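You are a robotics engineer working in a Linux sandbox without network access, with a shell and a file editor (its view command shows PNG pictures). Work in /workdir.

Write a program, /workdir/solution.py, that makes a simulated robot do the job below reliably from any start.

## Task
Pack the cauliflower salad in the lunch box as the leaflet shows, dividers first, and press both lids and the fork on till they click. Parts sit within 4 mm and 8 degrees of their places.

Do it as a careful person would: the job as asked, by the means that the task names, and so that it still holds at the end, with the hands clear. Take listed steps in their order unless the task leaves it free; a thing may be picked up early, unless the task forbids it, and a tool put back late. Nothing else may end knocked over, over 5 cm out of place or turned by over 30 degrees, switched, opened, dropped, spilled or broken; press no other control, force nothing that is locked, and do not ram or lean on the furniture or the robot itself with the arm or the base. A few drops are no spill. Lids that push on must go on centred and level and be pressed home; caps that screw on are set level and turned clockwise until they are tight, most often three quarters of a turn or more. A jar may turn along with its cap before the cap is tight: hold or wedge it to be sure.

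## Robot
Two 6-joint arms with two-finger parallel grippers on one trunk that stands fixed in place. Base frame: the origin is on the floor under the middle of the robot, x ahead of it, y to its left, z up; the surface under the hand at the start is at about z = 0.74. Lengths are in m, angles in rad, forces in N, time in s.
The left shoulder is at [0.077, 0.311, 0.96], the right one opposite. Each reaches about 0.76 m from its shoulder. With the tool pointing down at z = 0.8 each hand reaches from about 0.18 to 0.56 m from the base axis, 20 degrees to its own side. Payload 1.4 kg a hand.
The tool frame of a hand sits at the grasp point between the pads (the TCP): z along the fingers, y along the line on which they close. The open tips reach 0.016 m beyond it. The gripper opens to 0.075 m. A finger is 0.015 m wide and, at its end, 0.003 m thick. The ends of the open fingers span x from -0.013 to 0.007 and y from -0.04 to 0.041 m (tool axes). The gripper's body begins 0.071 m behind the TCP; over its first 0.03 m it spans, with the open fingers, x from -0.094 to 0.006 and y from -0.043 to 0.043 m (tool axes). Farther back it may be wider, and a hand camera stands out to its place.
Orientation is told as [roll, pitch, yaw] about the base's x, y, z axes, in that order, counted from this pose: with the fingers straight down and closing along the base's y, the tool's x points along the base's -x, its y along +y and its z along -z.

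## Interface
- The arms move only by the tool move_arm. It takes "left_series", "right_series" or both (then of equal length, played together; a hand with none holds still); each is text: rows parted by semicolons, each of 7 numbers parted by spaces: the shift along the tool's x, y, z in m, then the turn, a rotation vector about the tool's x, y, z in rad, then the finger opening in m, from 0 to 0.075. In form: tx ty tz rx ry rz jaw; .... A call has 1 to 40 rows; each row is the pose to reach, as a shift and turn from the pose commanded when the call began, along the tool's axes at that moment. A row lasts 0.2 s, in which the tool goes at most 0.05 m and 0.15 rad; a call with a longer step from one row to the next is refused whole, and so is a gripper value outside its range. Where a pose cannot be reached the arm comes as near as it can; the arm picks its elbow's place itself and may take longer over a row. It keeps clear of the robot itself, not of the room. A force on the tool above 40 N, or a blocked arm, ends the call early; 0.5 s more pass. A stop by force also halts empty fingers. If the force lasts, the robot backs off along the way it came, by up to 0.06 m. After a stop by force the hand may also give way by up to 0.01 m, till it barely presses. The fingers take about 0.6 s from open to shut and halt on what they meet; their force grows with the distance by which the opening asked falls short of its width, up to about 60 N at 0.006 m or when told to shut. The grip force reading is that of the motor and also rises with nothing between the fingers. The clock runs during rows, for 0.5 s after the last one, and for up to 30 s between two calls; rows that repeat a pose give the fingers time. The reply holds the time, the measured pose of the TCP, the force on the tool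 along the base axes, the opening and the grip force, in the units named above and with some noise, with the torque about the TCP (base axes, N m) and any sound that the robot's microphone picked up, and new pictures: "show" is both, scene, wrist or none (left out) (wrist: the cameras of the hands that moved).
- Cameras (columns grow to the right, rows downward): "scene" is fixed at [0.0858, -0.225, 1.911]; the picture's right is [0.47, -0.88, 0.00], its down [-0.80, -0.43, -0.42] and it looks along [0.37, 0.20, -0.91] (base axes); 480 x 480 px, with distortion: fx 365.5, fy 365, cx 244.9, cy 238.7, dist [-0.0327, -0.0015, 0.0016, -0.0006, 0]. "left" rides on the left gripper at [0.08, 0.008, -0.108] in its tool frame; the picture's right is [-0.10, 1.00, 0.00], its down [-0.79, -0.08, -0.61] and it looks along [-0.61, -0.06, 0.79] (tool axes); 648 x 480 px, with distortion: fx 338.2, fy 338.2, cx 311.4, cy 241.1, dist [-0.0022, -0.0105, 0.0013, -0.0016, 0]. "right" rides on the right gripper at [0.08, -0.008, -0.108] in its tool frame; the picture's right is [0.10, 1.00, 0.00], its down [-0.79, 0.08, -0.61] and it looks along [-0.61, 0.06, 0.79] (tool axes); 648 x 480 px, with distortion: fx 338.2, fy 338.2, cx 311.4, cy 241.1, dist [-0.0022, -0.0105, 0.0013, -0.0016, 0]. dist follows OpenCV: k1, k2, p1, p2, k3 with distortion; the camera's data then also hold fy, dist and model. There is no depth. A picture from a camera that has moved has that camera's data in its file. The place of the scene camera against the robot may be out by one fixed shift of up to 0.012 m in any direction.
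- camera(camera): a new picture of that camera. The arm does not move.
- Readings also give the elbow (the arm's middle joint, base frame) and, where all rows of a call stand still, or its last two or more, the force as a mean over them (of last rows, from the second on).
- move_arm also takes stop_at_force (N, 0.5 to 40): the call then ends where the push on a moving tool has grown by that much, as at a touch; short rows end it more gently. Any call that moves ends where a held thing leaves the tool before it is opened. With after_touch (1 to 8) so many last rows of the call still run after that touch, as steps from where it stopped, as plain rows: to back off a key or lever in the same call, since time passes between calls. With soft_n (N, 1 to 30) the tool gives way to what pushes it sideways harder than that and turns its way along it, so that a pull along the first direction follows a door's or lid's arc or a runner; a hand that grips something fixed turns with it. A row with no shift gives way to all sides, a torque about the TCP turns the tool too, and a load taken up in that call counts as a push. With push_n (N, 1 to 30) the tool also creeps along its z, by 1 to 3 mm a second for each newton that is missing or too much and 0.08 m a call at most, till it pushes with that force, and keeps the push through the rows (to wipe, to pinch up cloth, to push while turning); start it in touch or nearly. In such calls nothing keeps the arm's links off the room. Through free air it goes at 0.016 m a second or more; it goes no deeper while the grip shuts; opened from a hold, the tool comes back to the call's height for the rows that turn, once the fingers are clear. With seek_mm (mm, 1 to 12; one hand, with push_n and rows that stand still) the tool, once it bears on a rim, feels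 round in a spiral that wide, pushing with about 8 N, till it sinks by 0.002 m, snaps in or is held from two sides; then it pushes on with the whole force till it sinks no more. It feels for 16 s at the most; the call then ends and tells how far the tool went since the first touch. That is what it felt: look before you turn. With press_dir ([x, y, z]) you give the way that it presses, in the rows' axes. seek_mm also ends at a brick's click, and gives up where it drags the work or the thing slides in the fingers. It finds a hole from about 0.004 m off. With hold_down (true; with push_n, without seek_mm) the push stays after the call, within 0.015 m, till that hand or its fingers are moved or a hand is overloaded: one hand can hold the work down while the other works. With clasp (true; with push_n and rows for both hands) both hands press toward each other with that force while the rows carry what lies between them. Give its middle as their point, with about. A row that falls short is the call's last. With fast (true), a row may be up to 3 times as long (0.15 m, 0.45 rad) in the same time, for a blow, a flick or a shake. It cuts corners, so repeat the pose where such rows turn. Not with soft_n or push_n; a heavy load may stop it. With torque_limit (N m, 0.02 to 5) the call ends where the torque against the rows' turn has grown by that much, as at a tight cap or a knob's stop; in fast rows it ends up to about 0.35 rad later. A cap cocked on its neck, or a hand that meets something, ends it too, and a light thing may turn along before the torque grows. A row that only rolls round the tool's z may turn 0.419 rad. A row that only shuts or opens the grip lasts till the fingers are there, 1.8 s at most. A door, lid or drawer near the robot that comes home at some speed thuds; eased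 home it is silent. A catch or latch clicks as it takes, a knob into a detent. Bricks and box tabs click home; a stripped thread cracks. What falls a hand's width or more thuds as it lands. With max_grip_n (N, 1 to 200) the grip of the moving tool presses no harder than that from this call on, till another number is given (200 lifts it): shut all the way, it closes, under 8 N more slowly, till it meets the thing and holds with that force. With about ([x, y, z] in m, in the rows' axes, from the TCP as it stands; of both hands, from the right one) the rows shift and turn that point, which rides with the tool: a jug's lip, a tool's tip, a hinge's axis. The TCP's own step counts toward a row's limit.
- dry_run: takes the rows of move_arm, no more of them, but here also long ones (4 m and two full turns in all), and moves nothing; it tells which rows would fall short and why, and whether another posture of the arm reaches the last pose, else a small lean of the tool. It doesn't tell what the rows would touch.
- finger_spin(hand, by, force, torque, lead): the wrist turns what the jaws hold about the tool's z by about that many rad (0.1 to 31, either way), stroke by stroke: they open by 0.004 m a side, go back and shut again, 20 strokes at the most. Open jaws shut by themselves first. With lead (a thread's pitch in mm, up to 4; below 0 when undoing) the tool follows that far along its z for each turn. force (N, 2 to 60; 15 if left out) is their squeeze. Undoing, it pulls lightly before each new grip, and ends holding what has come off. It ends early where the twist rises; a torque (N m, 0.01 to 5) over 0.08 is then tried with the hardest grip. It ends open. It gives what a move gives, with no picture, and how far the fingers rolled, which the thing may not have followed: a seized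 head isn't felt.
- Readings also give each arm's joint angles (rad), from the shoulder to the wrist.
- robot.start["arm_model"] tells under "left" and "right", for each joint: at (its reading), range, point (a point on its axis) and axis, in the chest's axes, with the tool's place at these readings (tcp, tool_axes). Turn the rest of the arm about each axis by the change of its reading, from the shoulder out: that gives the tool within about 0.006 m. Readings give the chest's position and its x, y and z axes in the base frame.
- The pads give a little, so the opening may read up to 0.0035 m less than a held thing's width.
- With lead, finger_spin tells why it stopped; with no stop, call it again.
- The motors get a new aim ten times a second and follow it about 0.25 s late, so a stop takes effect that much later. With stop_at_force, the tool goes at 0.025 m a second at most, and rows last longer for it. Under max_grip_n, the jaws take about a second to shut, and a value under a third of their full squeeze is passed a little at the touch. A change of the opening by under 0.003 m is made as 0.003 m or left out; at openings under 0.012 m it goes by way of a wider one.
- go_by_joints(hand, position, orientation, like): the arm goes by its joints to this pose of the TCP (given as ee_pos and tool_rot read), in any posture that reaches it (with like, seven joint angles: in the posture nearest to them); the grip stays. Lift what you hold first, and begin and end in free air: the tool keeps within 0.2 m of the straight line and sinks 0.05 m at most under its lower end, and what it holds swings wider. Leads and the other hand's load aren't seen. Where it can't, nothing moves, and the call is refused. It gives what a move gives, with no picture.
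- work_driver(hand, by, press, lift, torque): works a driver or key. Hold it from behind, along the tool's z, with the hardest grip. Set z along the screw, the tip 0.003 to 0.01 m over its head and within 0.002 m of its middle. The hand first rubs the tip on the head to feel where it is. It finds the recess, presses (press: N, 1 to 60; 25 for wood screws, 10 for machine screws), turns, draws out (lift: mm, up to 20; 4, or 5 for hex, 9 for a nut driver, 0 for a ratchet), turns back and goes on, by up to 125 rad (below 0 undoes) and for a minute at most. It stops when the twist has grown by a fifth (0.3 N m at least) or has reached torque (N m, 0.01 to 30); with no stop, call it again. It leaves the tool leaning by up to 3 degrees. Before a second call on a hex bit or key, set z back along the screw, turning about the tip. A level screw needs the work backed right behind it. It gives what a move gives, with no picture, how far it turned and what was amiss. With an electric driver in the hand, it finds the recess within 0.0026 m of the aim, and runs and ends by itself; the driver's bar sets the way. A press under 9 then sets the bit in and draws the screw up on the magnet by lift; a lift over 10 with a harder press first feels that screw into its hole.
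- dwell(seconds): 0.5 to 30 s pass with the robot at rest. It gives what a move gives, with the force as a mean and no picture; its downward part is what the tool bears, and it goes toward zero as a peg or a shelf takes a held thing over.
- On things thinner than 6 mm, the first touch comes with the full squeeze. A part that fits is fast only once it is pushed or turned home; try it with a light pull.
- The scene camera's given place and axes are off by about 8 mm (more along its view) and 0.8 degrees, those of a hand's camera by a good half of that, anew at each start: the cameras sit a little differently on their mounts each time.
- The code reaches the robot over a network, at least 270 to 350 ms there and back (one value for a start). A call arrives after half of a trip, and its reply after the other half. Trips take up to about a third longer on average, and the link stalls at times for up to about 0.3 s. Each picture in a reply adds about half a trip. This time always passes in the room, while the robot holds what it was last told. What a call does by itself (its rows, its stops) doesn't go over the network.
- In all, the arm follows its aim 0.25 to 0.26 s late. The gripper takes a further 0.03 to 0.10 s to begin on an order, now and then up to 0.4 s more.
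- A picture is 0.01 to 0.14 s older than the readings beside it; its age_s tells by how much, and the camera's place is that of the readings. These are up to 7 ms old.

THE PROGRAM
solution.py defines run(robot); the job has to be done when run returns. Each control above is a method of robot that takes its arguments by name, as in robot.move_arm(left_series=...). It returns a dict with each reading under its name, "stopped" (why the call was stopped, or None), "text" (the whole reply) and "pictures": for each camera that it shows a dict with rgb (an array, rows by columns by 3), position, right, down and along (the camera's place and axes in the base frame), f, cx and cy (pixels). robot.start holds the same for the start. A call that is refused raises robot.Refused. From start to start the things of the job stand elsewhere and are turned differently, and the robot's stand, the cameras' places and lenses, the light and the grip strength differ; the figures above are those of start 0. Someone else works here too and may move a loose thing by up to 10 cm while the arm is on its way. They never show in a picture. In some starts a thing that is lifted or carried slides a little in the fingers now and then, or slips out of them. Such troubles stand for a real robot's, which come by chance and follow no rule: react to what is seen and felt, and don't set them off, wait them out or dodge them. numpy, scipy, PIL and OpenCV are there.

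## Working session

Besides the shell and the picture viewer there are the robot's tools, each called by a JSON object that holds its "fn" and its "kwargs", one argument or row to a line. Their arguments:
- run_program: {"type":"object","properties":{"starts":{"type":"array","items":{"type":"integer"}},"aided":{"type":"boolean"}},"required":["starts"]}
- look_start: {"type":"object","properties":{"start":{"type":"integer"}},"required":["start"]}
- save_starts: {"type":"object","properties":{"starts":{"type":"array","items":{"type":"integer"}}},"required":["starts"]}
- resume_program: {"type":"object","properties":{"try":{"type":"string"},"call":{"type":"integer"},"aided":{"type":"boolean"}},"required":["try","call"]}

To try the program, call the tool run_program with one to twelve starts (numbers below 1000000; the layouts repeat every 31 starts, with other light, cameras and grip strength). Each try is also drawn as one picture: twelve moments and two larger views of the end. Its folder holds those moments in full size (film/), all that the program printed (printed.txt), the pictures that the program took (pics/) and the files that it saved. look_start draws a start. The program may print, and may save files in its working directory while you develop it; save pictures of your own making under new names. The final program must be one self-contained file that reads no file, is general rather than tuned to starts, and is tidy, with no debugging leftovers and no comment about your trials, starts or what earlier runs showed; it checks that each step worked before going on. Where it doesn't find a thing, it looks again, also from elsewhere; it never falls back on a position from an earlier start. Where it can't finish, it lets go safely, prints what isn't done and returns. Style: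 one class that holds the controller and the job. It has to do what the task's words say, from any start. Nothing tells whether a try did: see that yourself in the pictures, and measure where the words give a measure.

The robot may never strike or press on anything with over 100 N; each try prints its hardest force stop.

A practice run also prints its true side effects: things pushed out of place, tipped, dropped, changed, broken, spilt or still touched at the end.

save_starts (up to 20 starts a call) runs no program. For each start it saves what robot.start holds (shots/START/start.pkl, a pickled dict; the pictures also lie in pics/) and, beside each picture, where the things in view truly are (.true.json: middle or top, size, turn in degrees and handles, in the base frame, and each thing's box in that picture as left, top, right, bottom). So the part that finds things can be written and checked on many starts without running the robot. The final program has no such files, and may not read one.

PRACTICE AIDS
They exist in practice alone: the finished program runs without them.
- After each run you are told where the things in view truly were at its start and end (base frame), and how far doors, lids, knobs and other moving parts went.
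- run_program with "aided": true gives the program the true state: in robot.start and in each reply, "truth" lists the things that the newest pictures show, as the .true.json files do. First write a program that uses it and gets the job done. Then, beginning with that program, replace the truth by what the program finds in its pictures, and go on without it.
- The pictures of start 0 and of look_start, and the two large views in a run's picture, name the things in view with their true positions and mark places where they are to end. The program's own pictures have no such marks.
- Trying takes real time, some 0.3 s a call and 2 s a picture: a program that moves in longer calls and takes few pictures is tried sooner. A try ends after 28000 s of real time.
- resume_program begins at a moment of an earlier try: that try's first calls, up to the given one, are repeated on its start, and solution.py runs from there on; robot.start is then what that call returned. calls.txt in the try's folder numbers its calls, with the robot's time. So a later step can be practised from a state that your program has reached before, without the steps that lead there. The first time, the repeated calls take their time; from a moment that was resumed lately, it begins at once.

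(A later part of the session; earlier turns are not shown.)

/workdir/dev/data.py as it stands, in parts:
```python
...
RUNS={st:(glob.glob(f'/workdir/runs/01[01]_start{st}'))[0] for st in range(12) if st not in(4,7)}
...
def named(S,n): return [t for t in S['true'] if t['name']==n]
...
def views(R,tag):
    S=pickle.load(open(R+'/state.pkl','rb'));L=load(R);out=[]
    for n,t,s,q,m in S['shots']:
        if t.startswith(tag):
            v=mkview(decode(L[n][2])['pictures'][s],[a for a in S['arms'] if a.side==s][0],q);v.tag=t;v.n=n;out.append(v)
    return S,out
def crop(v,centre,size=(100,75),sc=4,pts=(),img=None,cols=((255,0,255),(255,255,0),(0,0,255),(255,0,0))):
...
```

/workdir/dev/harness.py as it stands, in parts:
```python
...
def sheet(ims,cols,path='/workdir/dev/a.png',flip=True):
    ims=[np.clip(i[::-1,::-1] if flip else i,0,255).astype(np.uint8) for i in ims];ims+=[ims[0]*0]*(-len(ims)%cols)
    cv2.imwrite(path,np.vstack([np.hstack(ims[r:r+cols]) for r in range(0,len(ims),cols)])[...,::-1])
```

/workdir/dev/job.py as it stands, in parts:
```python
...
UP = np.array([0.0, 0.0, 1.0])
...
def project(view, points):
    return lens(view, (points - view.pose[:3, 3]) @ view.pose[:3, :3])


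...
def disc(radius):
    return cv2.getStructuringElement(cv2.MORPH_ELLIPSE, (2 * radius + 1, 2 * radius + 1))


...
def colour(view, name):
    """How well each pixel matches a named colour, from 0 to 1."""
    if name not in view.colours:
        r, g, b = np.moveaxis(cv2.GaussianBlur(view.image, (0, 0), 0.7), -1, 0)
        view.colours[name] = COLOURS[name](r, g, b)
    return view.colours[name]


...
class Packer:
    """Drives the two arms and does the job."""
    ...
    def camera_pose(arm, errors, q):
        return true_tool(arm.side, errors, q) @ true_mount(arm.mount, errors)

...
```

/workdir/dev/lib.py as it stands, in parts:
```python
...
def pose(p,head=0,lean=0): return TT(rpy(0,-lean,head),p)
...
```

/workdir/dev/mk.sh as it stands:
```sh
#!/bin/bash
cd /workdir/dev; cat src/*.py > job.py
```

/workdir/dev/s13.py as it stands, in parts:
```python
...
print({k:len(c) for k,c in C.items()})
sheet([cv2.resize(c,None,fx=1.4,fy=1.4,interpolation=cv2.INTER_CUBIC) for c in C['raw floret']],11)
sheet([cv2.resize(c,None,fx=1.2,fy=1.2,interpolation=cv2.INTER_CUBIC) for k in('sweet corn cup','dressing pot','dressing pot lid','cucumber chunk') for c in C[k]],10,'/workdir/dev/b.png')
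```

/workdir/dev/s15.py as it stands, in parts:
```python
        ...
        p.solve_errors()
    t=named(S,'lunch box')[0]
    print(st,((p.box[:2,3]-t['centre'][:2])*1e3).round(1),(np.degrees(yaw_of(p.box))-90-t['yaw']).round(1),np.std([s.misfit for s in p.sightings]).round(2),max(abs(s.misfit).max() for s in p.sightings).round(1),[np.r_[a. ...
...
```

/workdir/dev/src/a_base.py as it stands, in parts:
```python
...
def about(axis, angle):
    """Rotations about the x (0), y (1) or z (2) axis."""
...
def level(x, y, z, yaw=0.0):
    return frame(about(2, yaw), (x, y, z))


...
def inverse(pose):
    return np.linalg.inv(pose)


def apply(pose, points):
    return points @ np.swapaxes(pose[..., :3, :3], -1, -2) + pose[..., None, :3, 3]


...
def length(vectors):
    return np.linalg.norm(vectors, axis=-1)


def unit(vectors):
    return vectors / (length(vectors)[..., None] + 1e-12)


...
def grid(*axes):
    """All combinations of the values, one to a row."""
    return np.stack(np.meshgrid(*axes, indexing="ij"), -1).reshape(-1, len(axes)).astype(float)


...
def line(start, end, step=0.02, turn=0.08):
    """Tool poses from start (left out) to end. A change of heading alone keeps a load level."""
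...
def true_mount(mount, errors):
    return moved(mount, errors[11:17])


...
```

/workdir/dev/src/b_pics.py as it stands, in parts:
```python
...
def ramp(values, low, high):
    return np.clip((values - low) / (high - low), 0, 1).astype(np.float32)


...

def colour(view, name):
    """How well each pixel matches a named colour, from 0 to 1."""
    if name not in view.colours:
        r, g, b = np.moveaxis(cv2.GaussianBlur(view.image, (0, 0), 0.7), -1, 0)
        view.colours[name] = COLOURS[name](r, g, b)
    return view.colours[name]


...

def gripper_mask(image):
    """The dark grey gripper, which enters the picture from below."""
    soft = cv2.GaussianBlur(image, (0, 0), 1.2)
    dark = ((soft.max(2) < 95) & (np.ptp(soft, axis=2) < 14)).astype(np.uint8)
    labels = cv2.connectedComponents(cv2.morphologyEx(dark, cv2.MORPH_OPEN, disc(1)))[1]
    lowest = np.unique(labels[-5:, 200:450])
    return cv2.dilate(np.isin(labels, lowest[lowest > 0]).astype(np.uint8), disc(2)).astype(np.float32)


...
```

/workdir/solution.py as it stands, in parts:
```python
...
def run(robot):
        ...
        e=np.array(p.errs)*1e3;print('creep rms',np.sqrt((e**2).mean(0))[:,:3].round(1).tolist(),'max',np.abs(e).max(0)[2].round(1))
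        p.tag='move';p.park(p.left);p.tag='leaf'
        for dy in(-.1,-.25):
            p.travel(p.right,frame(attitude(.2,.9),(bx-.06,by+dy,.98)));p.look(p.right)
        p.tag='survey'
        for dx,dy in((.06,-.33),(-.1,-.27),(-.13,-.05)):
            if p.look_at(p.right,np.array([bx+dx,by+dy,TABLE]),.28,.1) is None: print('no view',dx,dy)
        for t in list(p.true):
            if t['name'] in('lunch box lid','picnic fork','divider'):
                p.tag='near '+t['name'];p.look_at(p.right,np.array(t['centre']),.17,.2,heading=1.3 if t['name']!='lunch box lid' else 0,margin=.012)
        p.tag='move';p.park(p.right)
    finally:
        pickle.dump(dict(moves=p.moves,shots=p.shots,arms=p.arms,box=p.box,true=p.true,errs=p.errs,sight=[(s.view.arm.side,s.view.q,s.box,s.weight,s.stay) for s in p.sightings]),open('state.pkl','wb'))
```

View /workdir/dev/a.png

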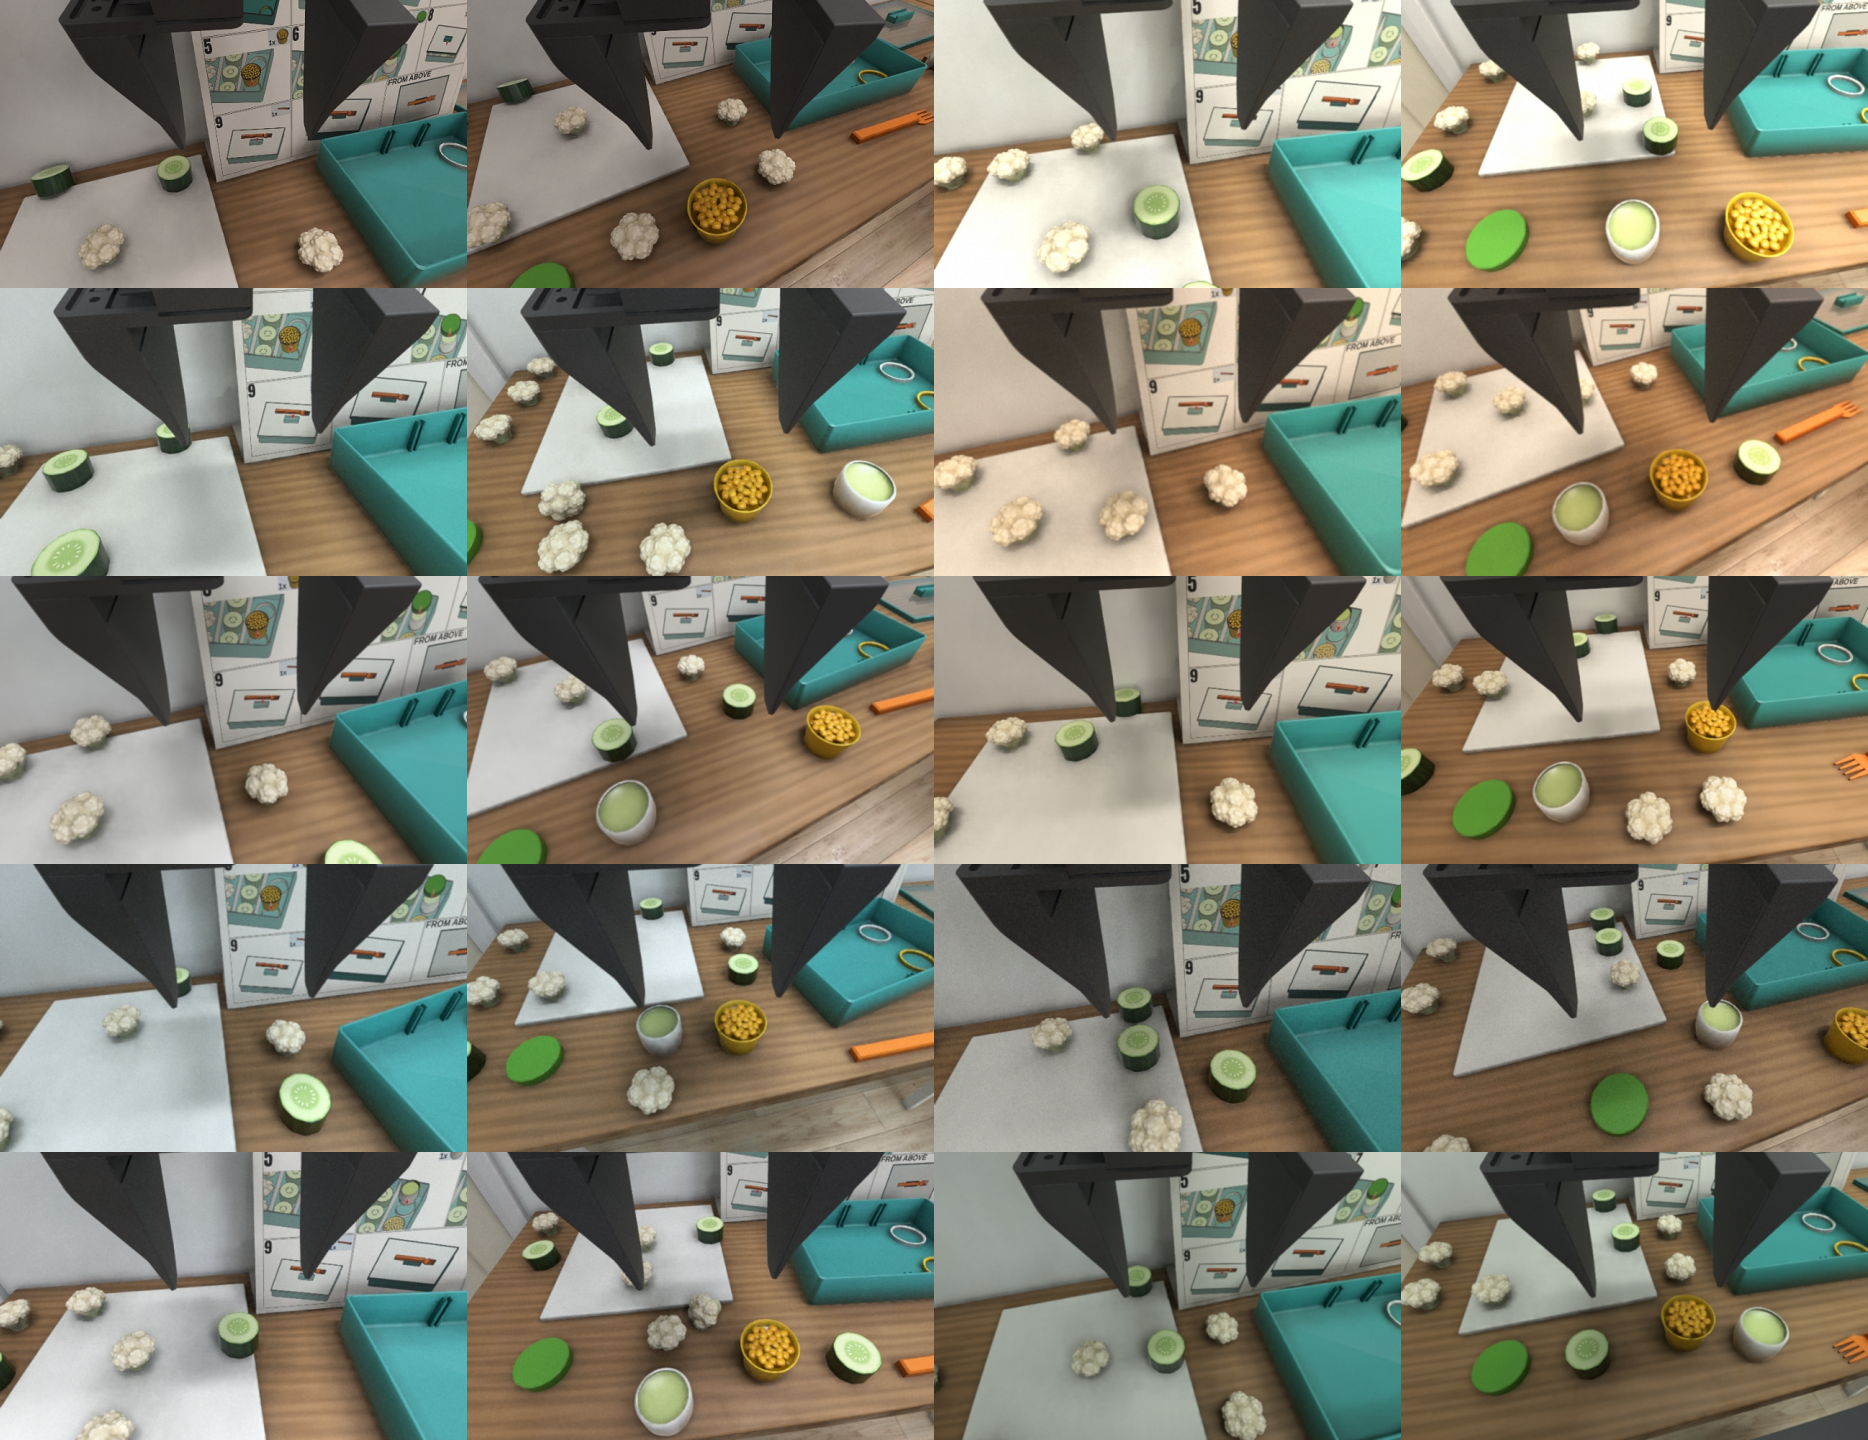

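```bash
cd /workdir; cat > dev/s17.py <<'E'
from data import *
import collections
C=collections.defaultdict(list)
for st in RUNS:
    S,V=views(RUNS[st],'')
    for side in('left','right'):
        W=[v for v in V if v.arm.side==side]
        G=np.array([np.median(v.image[400:,:][cv2.erode(v.gripper,disc(6))[400:]>0],0) for v in W]);G2=np.array([np.mean(v.image[cv2.erode(v.gripper,disc(6))>0],0) for v in W])
        lg=np.log(G2[:,[0,2]]/G2[:,1:2])
        cal=[v for v in W if v.tag=='cal']
        teal=np.median([np.median(v.image[colour(v,'teal')>.9],0) for v in cal],0)
        wood=[]
        for v in cal:
            P=apply(S['box'],grid([-.1],np.linspace(-.1,.1,30),[0]));u=project(v,P);ok=(u>0).all(1)&(u<(647,250)).all(1)
            if ok.any(): wood+=list(v.image[u[ok,1].astype(int),u[ok,0].astype(int)])
        wood=np.median(wood,0)
        f=lambda c:np.log(c[[0,2]]/c[1])
        print(st,side,'grip',G2.mean(0).round(),G2[:,1].std().round(1),lg.mean(0).round(3),lg.std(0).round(3),'teal',teal,(f(teal)-lg.mean(0)).round(2),'wood',wood,(f(wood)-lg.mean(0)).round(2))
E
OMP_NUM_THREADS=1 python dev/s17.py
```

```text
0 left grip [41. 38. 36.] 3.7 [ 0.08  -0.052] [0.011 0.017] teal [44. 86. 82.] [-0.75  0.  ] wood [120.  91.  67.] [ 0.2  -0.25]
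0 right grip [45. 41. 39.] 4.9 [ 0.08  -0.071] [0.016 0.019] teal [46.  94.5 88.5] [-0.8   0.01] wood [113.  89.  63.] [ 0.16 -0.27]
1 left grip [57. 55. 50.] 4.6 [ 0.042 -0.095] [0.01  0.017] teal [ 78. 153. 142.] [-0.72  0.02] wood [197. 160. 115.] [ 0.17 -0.24]
1 right grip [42. 36. 32.] 5.5 [ 0.153 -0.14 ] [0.011 0.019] teal [ 52. 105.  91.] [-0.86 -0.  ] wood [125.  94.  60.] [ 0.13 -0.31]
2 left grip [50. 51. 49.] 4.1 [-0.01  -0.029] [0.015 0.018] teal [ 63. 132. 128.] [-0.73 -0.  ] wood [162. 136.  99.] [ 0.19 -0.29]
2 right grip [58. 56. 52.] 5.5 [ 0.042 -0.06 ] [0.017 0.02 ] teal [ 64.5 135.5 130. ] [-0.78  0.02] wood [163.5 131.5  93. ] [ 0.18 -0.29]
3 left grip [51. 45. 40.] 4.0 [ 0.11  -0.131] [0.007 0.018] teal [ 73.  128.  113.5] [-0.67  0.01] wood [152. 114.  77.] [ 0.18 -0.26]
3 right grip [52. 51. 46.] 4.8 [ 0.03  -0.086] [0.016 0.02 ] teal [ 63.5 131.5 123.5] [-0.76  0.02] wood [146. 121.  87.] [ 0.16 -0.24]
5 left grip [45. 43. 42.] 4.0 [ 0.025 -0.03 ] [0.014 0.021] teal [ 53.  115.5 114.5] [-0.8   0.02] wood [130. 103.  78.] [ 0.21 -0.25]
5 right grip [46. 44. 42.] 6.6 [ 0.05  -0.039] [0.02  0.024] teal [ 51. 108. 105.] [-0.8   0.01] wood [117.  93.  69.] [ 0.18 -0.26]
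6 left grip [47. 43. 39.] 3.9 [ 0.079 -0.111] [0.011 0.017] teal [ 61.5 124.  114. ] [-0.78  0.03] wood [163. 126.  85.] [ 0.18 -0.28]
6 right grip [52. 49. 45.] 6.2 [ 0.055 -0.085] [0.015 0.022] teal [ 59.5 124.5 116. ] [-0.79  0.01] wood [156. 123.  86.] [ 0.18 -0.27]
8 left grip [40. 42. 42.] 5.1 [-0.046 -0.002] [0.013 0.022] teal [ 50. 112. 114.] [-0.76  0.02] wood [102.5  91.5  77. ] [ 0.16 -0.17]
8 right grip [46. 45. 43.] 4.8 [ 0.02  -0.048] [0.019 0.024] teal [ 53.5 113.5 111. ] [-0.77  0.03] wood [127. 105.  80.] [ 0.17 -0.22]
9 left grip [44. 44. 42.] 3.7 [ 0.018 -0.05 ] [0.01  0.014] teal [ 51. 104. 101.] [-0.73  0.02] wood [106.  86.  66.] [ 0.19 -0.22]
9 right grip [49. 47. 45.] 4.6 [ 0.039 -0.044] [0.014 0.018] teal [ 50.5 106.  102. ] [-0.78  0.01] wood [103.   81.5  59. ] [ 0.2  -0.28]
10 left grip [44. 44. 44.] 4.0 [ 0.004 -0.004] [0.015 0.019] teal [ 58.5 121.  122.5] [-0.73  0.02] wood [142. 116.  90.] [ 0.2  -0.25]
10 right grip [47. 45. 45.] 6.6 [ 0.043 -0.003] [0.017 0.02 ] teal [ 50.  109.  108.5] [-0.82 -0.  ] wood [135. 106.  80.] [ 0.2  -0.28]
11 left grip [43. 45. 43.] 4.8 [-0.036 -0.058] [0.01  0.018] teal [ 46.  101.5  95.5] [-0.76 -0.  ] wood [105.5  93.5  68. ] [ 0.16 -0.26]
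11 right grip [45. 44. 41.] 5.4 [ 0.02  -0.078] [0.015 0.021] teal [44.5 98.  90.5] [-0.81 -0.  ] wood [97. 78. 56.] [ 0.2  -0.25]
```

```bash
cd /workdir; cat >> dev/data.py <<'E'
def balance(V):
    for side in('left','right'):
        W=[v for v in V if v.arm.side==side]
        if not W: continue
        g=45/np.mean([np.mean(v.image[cv2.erode(v.gripper,disc(6))>0],0) for v in W],0)
        for v in W: v.image=np.minimum(v.image*g,255*g.min()).astype(np.float32);v.colours={}
def bviews(st,*tags):
    S,V=views(RUNS[st],'');balance(V);return S,[v for v in V if v.tag.startswith(tags)]
def tpose(t):
    return level(*t['centre'][:2],t['centre'][2]-t['size'][2]/2,np.radians(t['yaw']))
E
cat > dev/s18.py <<'E'
from data import *
ims={}
for st in RUNS:
    S,V=bviews(st,'hover')
    for v in V:
        n=v.tag[6:];T=Packer.camera_pose(v.arm,v.arm.errors,v.q)@inverse(true_mount(v.arm.mount,v.arm.errors))
        t=min(named(S,n),key=lambda t:length(t['centre']-T[:3,3]))
        if n=='raw floret' and not t['tilt'] and len([1 for s,_ in ims.get(n,[]) if s==st])>=2: continue
        im=crop(v,t['centre'],(116,108),2,[np.array([t['centre']])]);im=im[::-1,::-1].copy();cv2.putText(im,f"{st} t{t['tilt']} y{t['yaw']:.0f}",(2,12),0,.45,(255,255,0),1);ims.setdefault(n,[]).append((st,im))
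print({k:len(v) for k,v in ims.items()})
sheet([i for _,i in ims['raw floret']][:24]+[i for _,i in ims['dressing pot']][:8]+[i for _,i in ims['sweet corn cup']][:4]+[i for _,i in ims['dressing pot lid']][:4],8,flip=False)
E
OMP_NUM_THREADS=1 python dev/s18.py
```

```text
{'raw floret': 21, 'cucumber chunk': 23, 'sweet corn cup': 10, 'dressing pot': 10, 'dressing pot lid': 10}
```

View /workdir/dev/a.png

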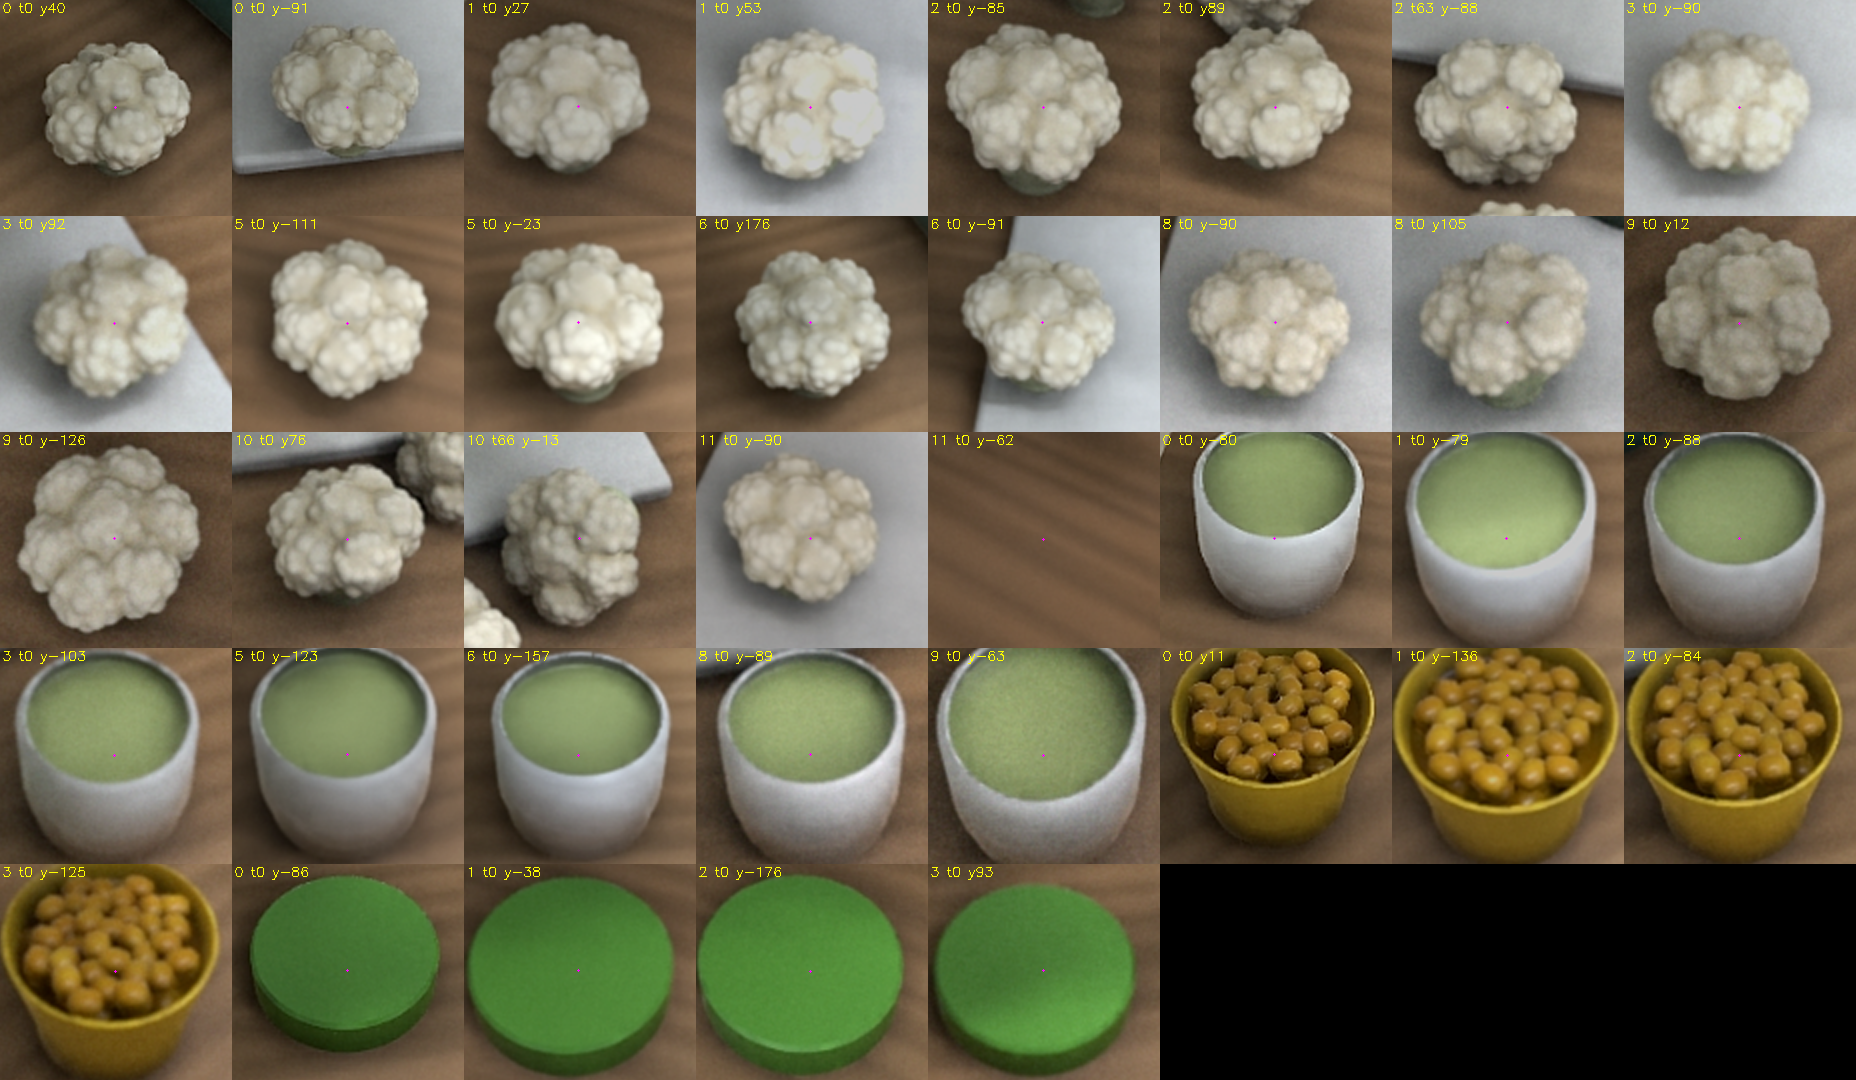

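```bash
cd /workdir; cat dev/plot.py | head -30; cat > dev/s19.py <<'E'
from data import *
import collections
C=collections.defaultdict(list);rng=np.random.default_rng(0)
def discpts(r0,r1,z,n=12):
    a=rng.uniform(0,6.28,n);r=np.sqrt(rng.uniform(r0**2,r1**2,n));return np.c_[r*np.cos(a),r*np.sin(a),z+0*a]
for st in RUNS:
    S,V=bviews(st,'hover','survey','near')
    for v in V:
        im=cv2.GaussianBlur(v.image,(0,0),.7);eye=v.pose[:3,3]
        def add(n,P):
            u=project(v,P);ok=(u>8).all(1)&(u<(640,215)).all(1)&((P-eye)@v.pose[:3,2]>0)&(length(P-eye)<.33);u=u[ok].astype(int);C[n]+=list(im[u[:,1],u[:,0]])
        for t in S['true']:
            if t['tilt'] or (t['name']=='raw floret' and len(named(S,'raw floret'))>6): continue
            P=tpose(t);n=t['name'];d=np.r_[unit((eye-P[:3,3])[:2]),0]
            side=lambda r,z0,z1:P[:3,3]+(about(2,rng.uniform(-.6,.6,8))@d)*r+UP*rng.uniform(z0,z1,(8,1))
            if n=='raw floret':
                add('floret',apply(P,discpts(0,.013,.026)))
                if P[2,3]>.745: add('board',P[:3,3]+(about(2,rng.uniform(-3,3,20))@d)*.03)
            if n=='cucumber chunk': add('cuc top',apply(P,discpts(0,.016,.024)));add('cuc side',side(.021,.007,.017))
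            if n=='dressing pot': add('dressing',apply(P,discpts(0,.013,.036)));add('pot',side(.021,.012,.03))
            if n=='sweet corn cup': add('corn',apply(P,discpts(0,.018,.036)));add('cup',side(.022,.008,.03))
            if n=='dressing pot lid': add('lid',apply(P,discpts(0,.02,.012)));add('lid',side(.026,.005,.008));add('wood',P[:3,3]+(about(2,rng.uniform(-1.5,1.5,20))@d)*.035)
            if n=='picnic fork': add('fork',apply(P,np.c_[rng.uniform(-.04,.02,20),np.zeros(20),np.full(20,.012)]))
            if n=='divider': add('divider',apply(P,np.c_[rng.uniform(-.06,.06,20),np.zeros(20),np.full(20,.034)]))
            if n=='lunch box lid': add('clear',apply(P,discpts(.045,.07,.012)))
            if n=='lunch box': add('teal',apply(P,discpts(0,.04,.04)))
im=np.full((1100,1100,3),255,np.uint8);cols=[(0,0,0),(255,0,0),(0,160,0),(0,0,255),(255,0,255),(0,190,190),(255,140,0),(120,60,0),(120,120,120),(100,0,160),(150,200,0),(255,130,160),(0,90,130),(60,255,60)]
X=lambda u:int(550+u*450);Y=lambda v:int(130-v*450)
for g in np.arange(-2,1.3,.2): cv2.line(im,(X(g),0),(X(g),1100),(225,)*3);cv2.line(im,(0,Y(g)),(1100,Y(g)),(225,)*3);cv2.putText(im,f'{g:.1f}',(X(g),10),0,.4,(0,0,0));cv2.putText(im,f'{g:.1f}',(0,Y(g)),0,.4,(0,0,0))
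for k,(n,c) in enumerate(C.items()):
    c=np.array(c)+6;u,w=np.log(c[:,0]/c[:,1]),np.log(c[:,2]/c[:,1])
    print(n,len(c),'u',np.percentile(u,[3,15,50,85,97]).round(2),'v',np.percentile(w,[3,15,50,85,97]).round(2),'g',np.percentile(c[:,1]-6,[3,15,50,85,97]).round())
    for a,b in list(zip(u,w))[::max(1,len(u)//500)]: cv2.circle(im,(X(a),Y(b)),1,cols[k],-1)
    cv2.putText(im,n,(950,600+20*k),0,.6,cols[k],2)
sheet([im],1,flip=False)
E
OMP_NUM_THREADS=1 python dev/s19.py
```

```text
import numpy as np,cv2
def plots(S,path='/workdir/dev/a.png',W=900,H=200,cols=2):
    ims=[]
    for name,ys in S:
        im=np.full((H,W,3),255,np.uint8);lo=min(np.min(y) for y in ys);hi=max(np.max(y) for y in ys)+1e-9
        Y=lambda y:(H-12-(y-lo)/(hi-lo)*(H-24))
        for t in np.linspace(lo,hi,5): cv2.line(im,(40,int(Y(t))),(W,int(Y(t))),(225,225,225));cv2.putText(im,'%.1f'%t,(0,int(Y(t))+4),0,.35,(0,0,0))
        for y,c in zip(ys,[(0,0,255),(255,0,0),(0,150,0),(0,0,0)]):
            p=np.c_[45+np.arange(len(y))*(W-55)/max(len(y)-1,1),Y(np.array(y))].astype(np.int32);cv2.polylines(im,[p],False,c,1,cv2.LINE_AA)
            for a in p: cv2.circle(im,tuple(a),2,c,-1)
        cv2.putText(im,name,(60,14),0,.5,(0,0,0));ims.append(im)
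    ims+=[ims[0]*0]*(-len(ims)%cols)
    cv2.imwrite(path,np.vstack([np.hstack(ims[r:r+cols]) for r in range(0,len(ims),cols)]))
teal 21 u [-1.11 -0.82 -0.79 -0.72 -0.64] v [-0.01  0.01  0.02  0.03  0.03] g [ 86. 134. 141. 173. 186.]
divider 1229 u [-0.03 -0.01  0.    0.02  0.06] v [-0.07 -0.03 -0.    0.01  0.02] g [103. 130. 156. 188. 216.]
floret 1810 u [-0.    0.01  0.02  0.04  0.05] v [-0.17 -0.14 -0.1  -0.07 -0.02] g [124. 149. 182. 215. 234.]
board 1647 u [-0.03 -0.02 -0.01  0.02  0.21] v [-0.27 -0.09  0.    0.01  0.02] g [ 83. 142. 184. 212. 226.]
cuc top 1073 u [-0.17 -0.16 -0.11 -0.08 -0.01] v [-0.44 -0.4  -0.28 -0.21 -0.08] g [125. 146. 183. 214. 250.]
cuc side 874 u [-0.29 -0.24 -0.15  0.04  0.12] v [-0.71 -0.61 -0.45 -0.15 -0.08] g [21. 28. 39. 58. 69.]
corn 527 u [0.07 0.23 0.28 0.33 0.38] v [-1.82 -1.41 -1.12 -0.82 -0.6 ] g [ 64.  89. 134. 179. 207.]
cup 380 u [0.2  0.24 0.27 0.3  0.32] v [-1.48 -1.38 -1.23 -1.01 -0.7 ] g [ 42.  61.  78.  95. 132.]
dressing 517 u [-0.11 -0.1  -0.09 -0.06 -0.  ] v [-0.4  -0.38 -0.36 -0.27 -0.17] g [135. 151. 191. 226. 246.]
pot 345 u [-0.01  0.01  0.04  0.1   0.15] v [-0.17 -0.12 -0.05 -0.01  0.02] g [ 68.  86. 113. 146. 171.]
lid 904 u [-0.53 -0.51 -0.47 -0.27  0.14] v [-1.04 -0.95 -0.82 -0.74 -0.3 ] g [ 48.  63. 124. 157. 172.]
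wood 839 u [0.18 0.2  0.21 0.23 0.24] v [-0.32 -0.3  -0.28 -0.24 -0.22] g [ 62.  78.  96. 111. 125.]
clear 213 u [0.01 0.02 0.04 0.05 0.06] v [-0.11 -0.1  -0.08 -0.06 -0.03] g [104. 112. 129. 142. 160.]
fork 201 u [0.11 0.32 0.48 0.56 0.57] v [-1.09 -0.91 -0.71 -0.48 -0.37] g [ 83.  98. 136. 163. 178.]
```

View /workdir/dev/a.png

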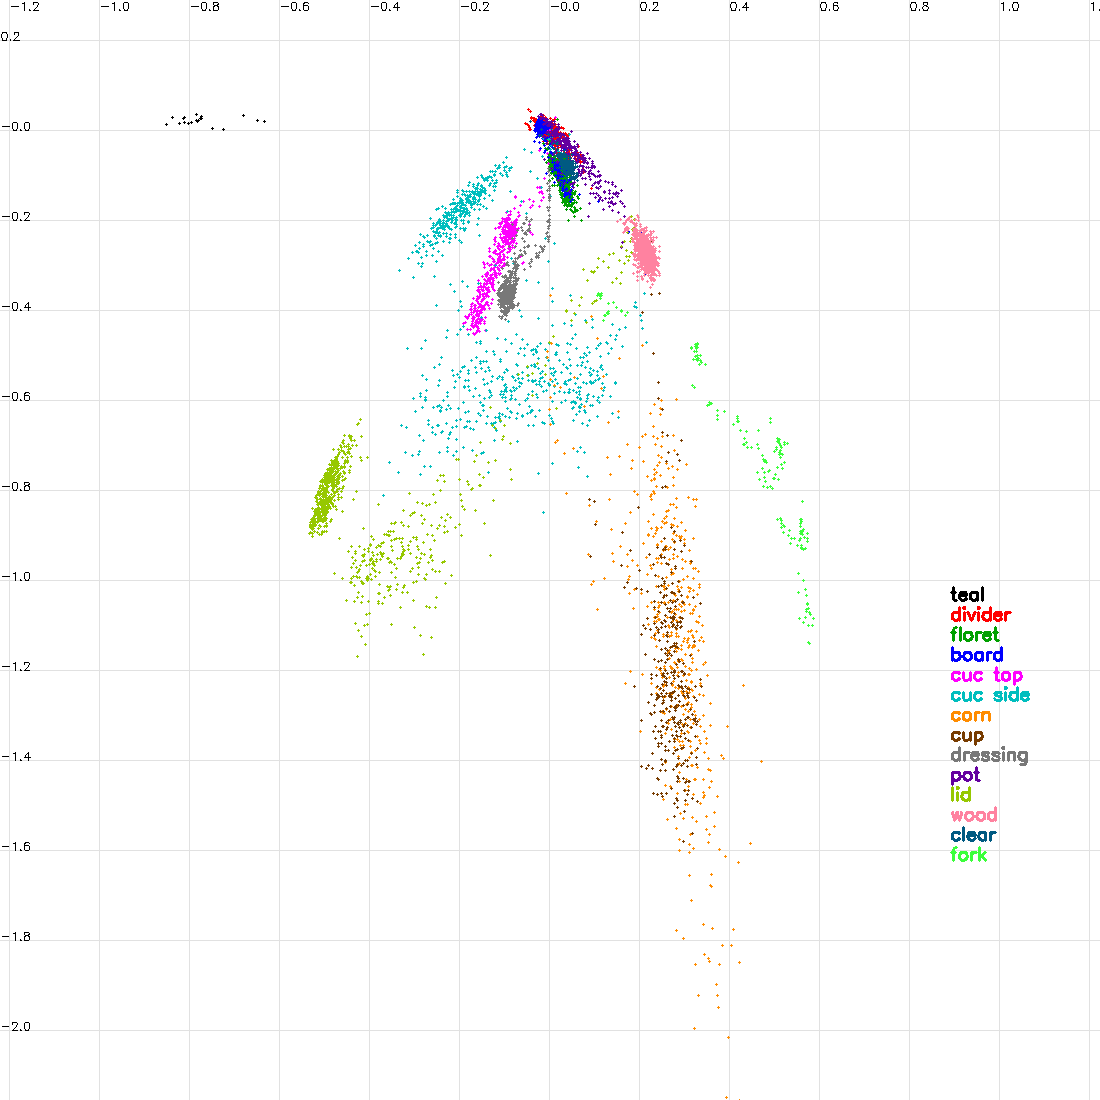

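```bash
cd /workdir; python - <<'E'
import re
p='dev/src/b_pics.py';s=open(p).read()
a=s.index('def colour(view, name):');b=s.index('def gripper_mask')
s=s[:a]+'''def band(values, a, b, c, d):
    return ramp(values, a, b) * ramp(values, d, c)


def colour(view, name):
    """How well each pixel matches a named colour, from 0 to 1."""
    if name not in view.colours:
        r, g, b = np.moveaxis(cv2.GaussianBlur(view.image, (0, 0), 0.7) + 6, -1, 0)
        view.colours[name] = COLOURS[name](np.log(r / g), np.log(b / g), g).astype(np.float16)
    return view.colours[name].astype(np.float32)


# By the logarithms of red and of blue over green, and by brightness; the gripper's grey is 45.
COLOURS = {
    "teal": lambda r, b, g: ramp(r - np.minimum(b + 0.1, 0), -0.13, -0.32),
    "not teal": lambda r, b, g: 1 - COLOURS["teal"](r, b, g),
    "white": lambda r, b, g: band(r, -0.45, -0.25, 0.08, 0.16) * ramp(b, -0.24, -0.14) * ramp(g, 55, 80),
    "cream": lambda r, b, g: band(r + 0.7 * b, -0.4, -0.22, -0.01, 0.03) * band(b, -0.26, -0.19, -0.05, -0.015)
                             * ramp(g, 50, 75),
    "pale green": lambda r, b, g: band(r, -0.33, -0.24, -0.03, 0.03) * band(b, -0.62, -0.52, -0.17, -0.09)
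                                  * ramp(g, 65, 95),
    "dark green": lambda r, b, g: band(r - 0.3 * b, -0.42, -0.3, 0.3, 0.4) * ramp(r + b, -0.1, -0.22) * ramp(g, 85, 60),
    "cucumber": lambda r, b, g: np.maximum(COLOURS["pale green"](r, b, g), COLOURS["dark green"](r, b, g)),
    "pot": lambda r, b, g: np.maximum(COLOURS["pale green"](r, b, g), COLOURS["white"](r, b, g)),
    "green": lambda r, b, g: ramp(r, 0.0, -0.2) * ramp(b, -0.45, -0.62) * ramp(g, 25, 40),
    "yellow": lambda r, b, g: band(r, -0.2, -0.05, 0.4, 0.48) * ramp(b, -0.45, -0.7),
    "orange": lambda r, b, g: ramp(r, 0.27, 0.4) * ramp(b + 3 * r, -0.1, 0.2),
}


'''+s[b:]
open(p,'w').write(s)
E
dev/mk.sh; cat > dev/s20.py <<'E'
from data import *
ims=[]
for st,k in((1,1),(1,4),(0,4),(8,4),(3,4),(11,4)):
    S,V=bviews(st,'survey');v=V[k]
    a=np.dstack([colour(v,'cream'),colour(v,'pale green'),colour(v,'teal')])*255+colour(v,'dark green')[...,None]*(0,90,90)
    b=np.dstack([colour(v,'yellow'),colour(v,'green'),colour(v,'white')])*255+colour(v,'orange')[...,None]*(255,255,0)
    ims+=[cv2.resize(np.float32(i[:330]),None,fx=.75,fy=.75,interpolation=cv2.INTER_AREA) for i in(v.image,a,b)]
sheet(ims,3)
E
OMP_NUM_THREADS=1 python dev/s20.py
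```

```text
(no output)
```

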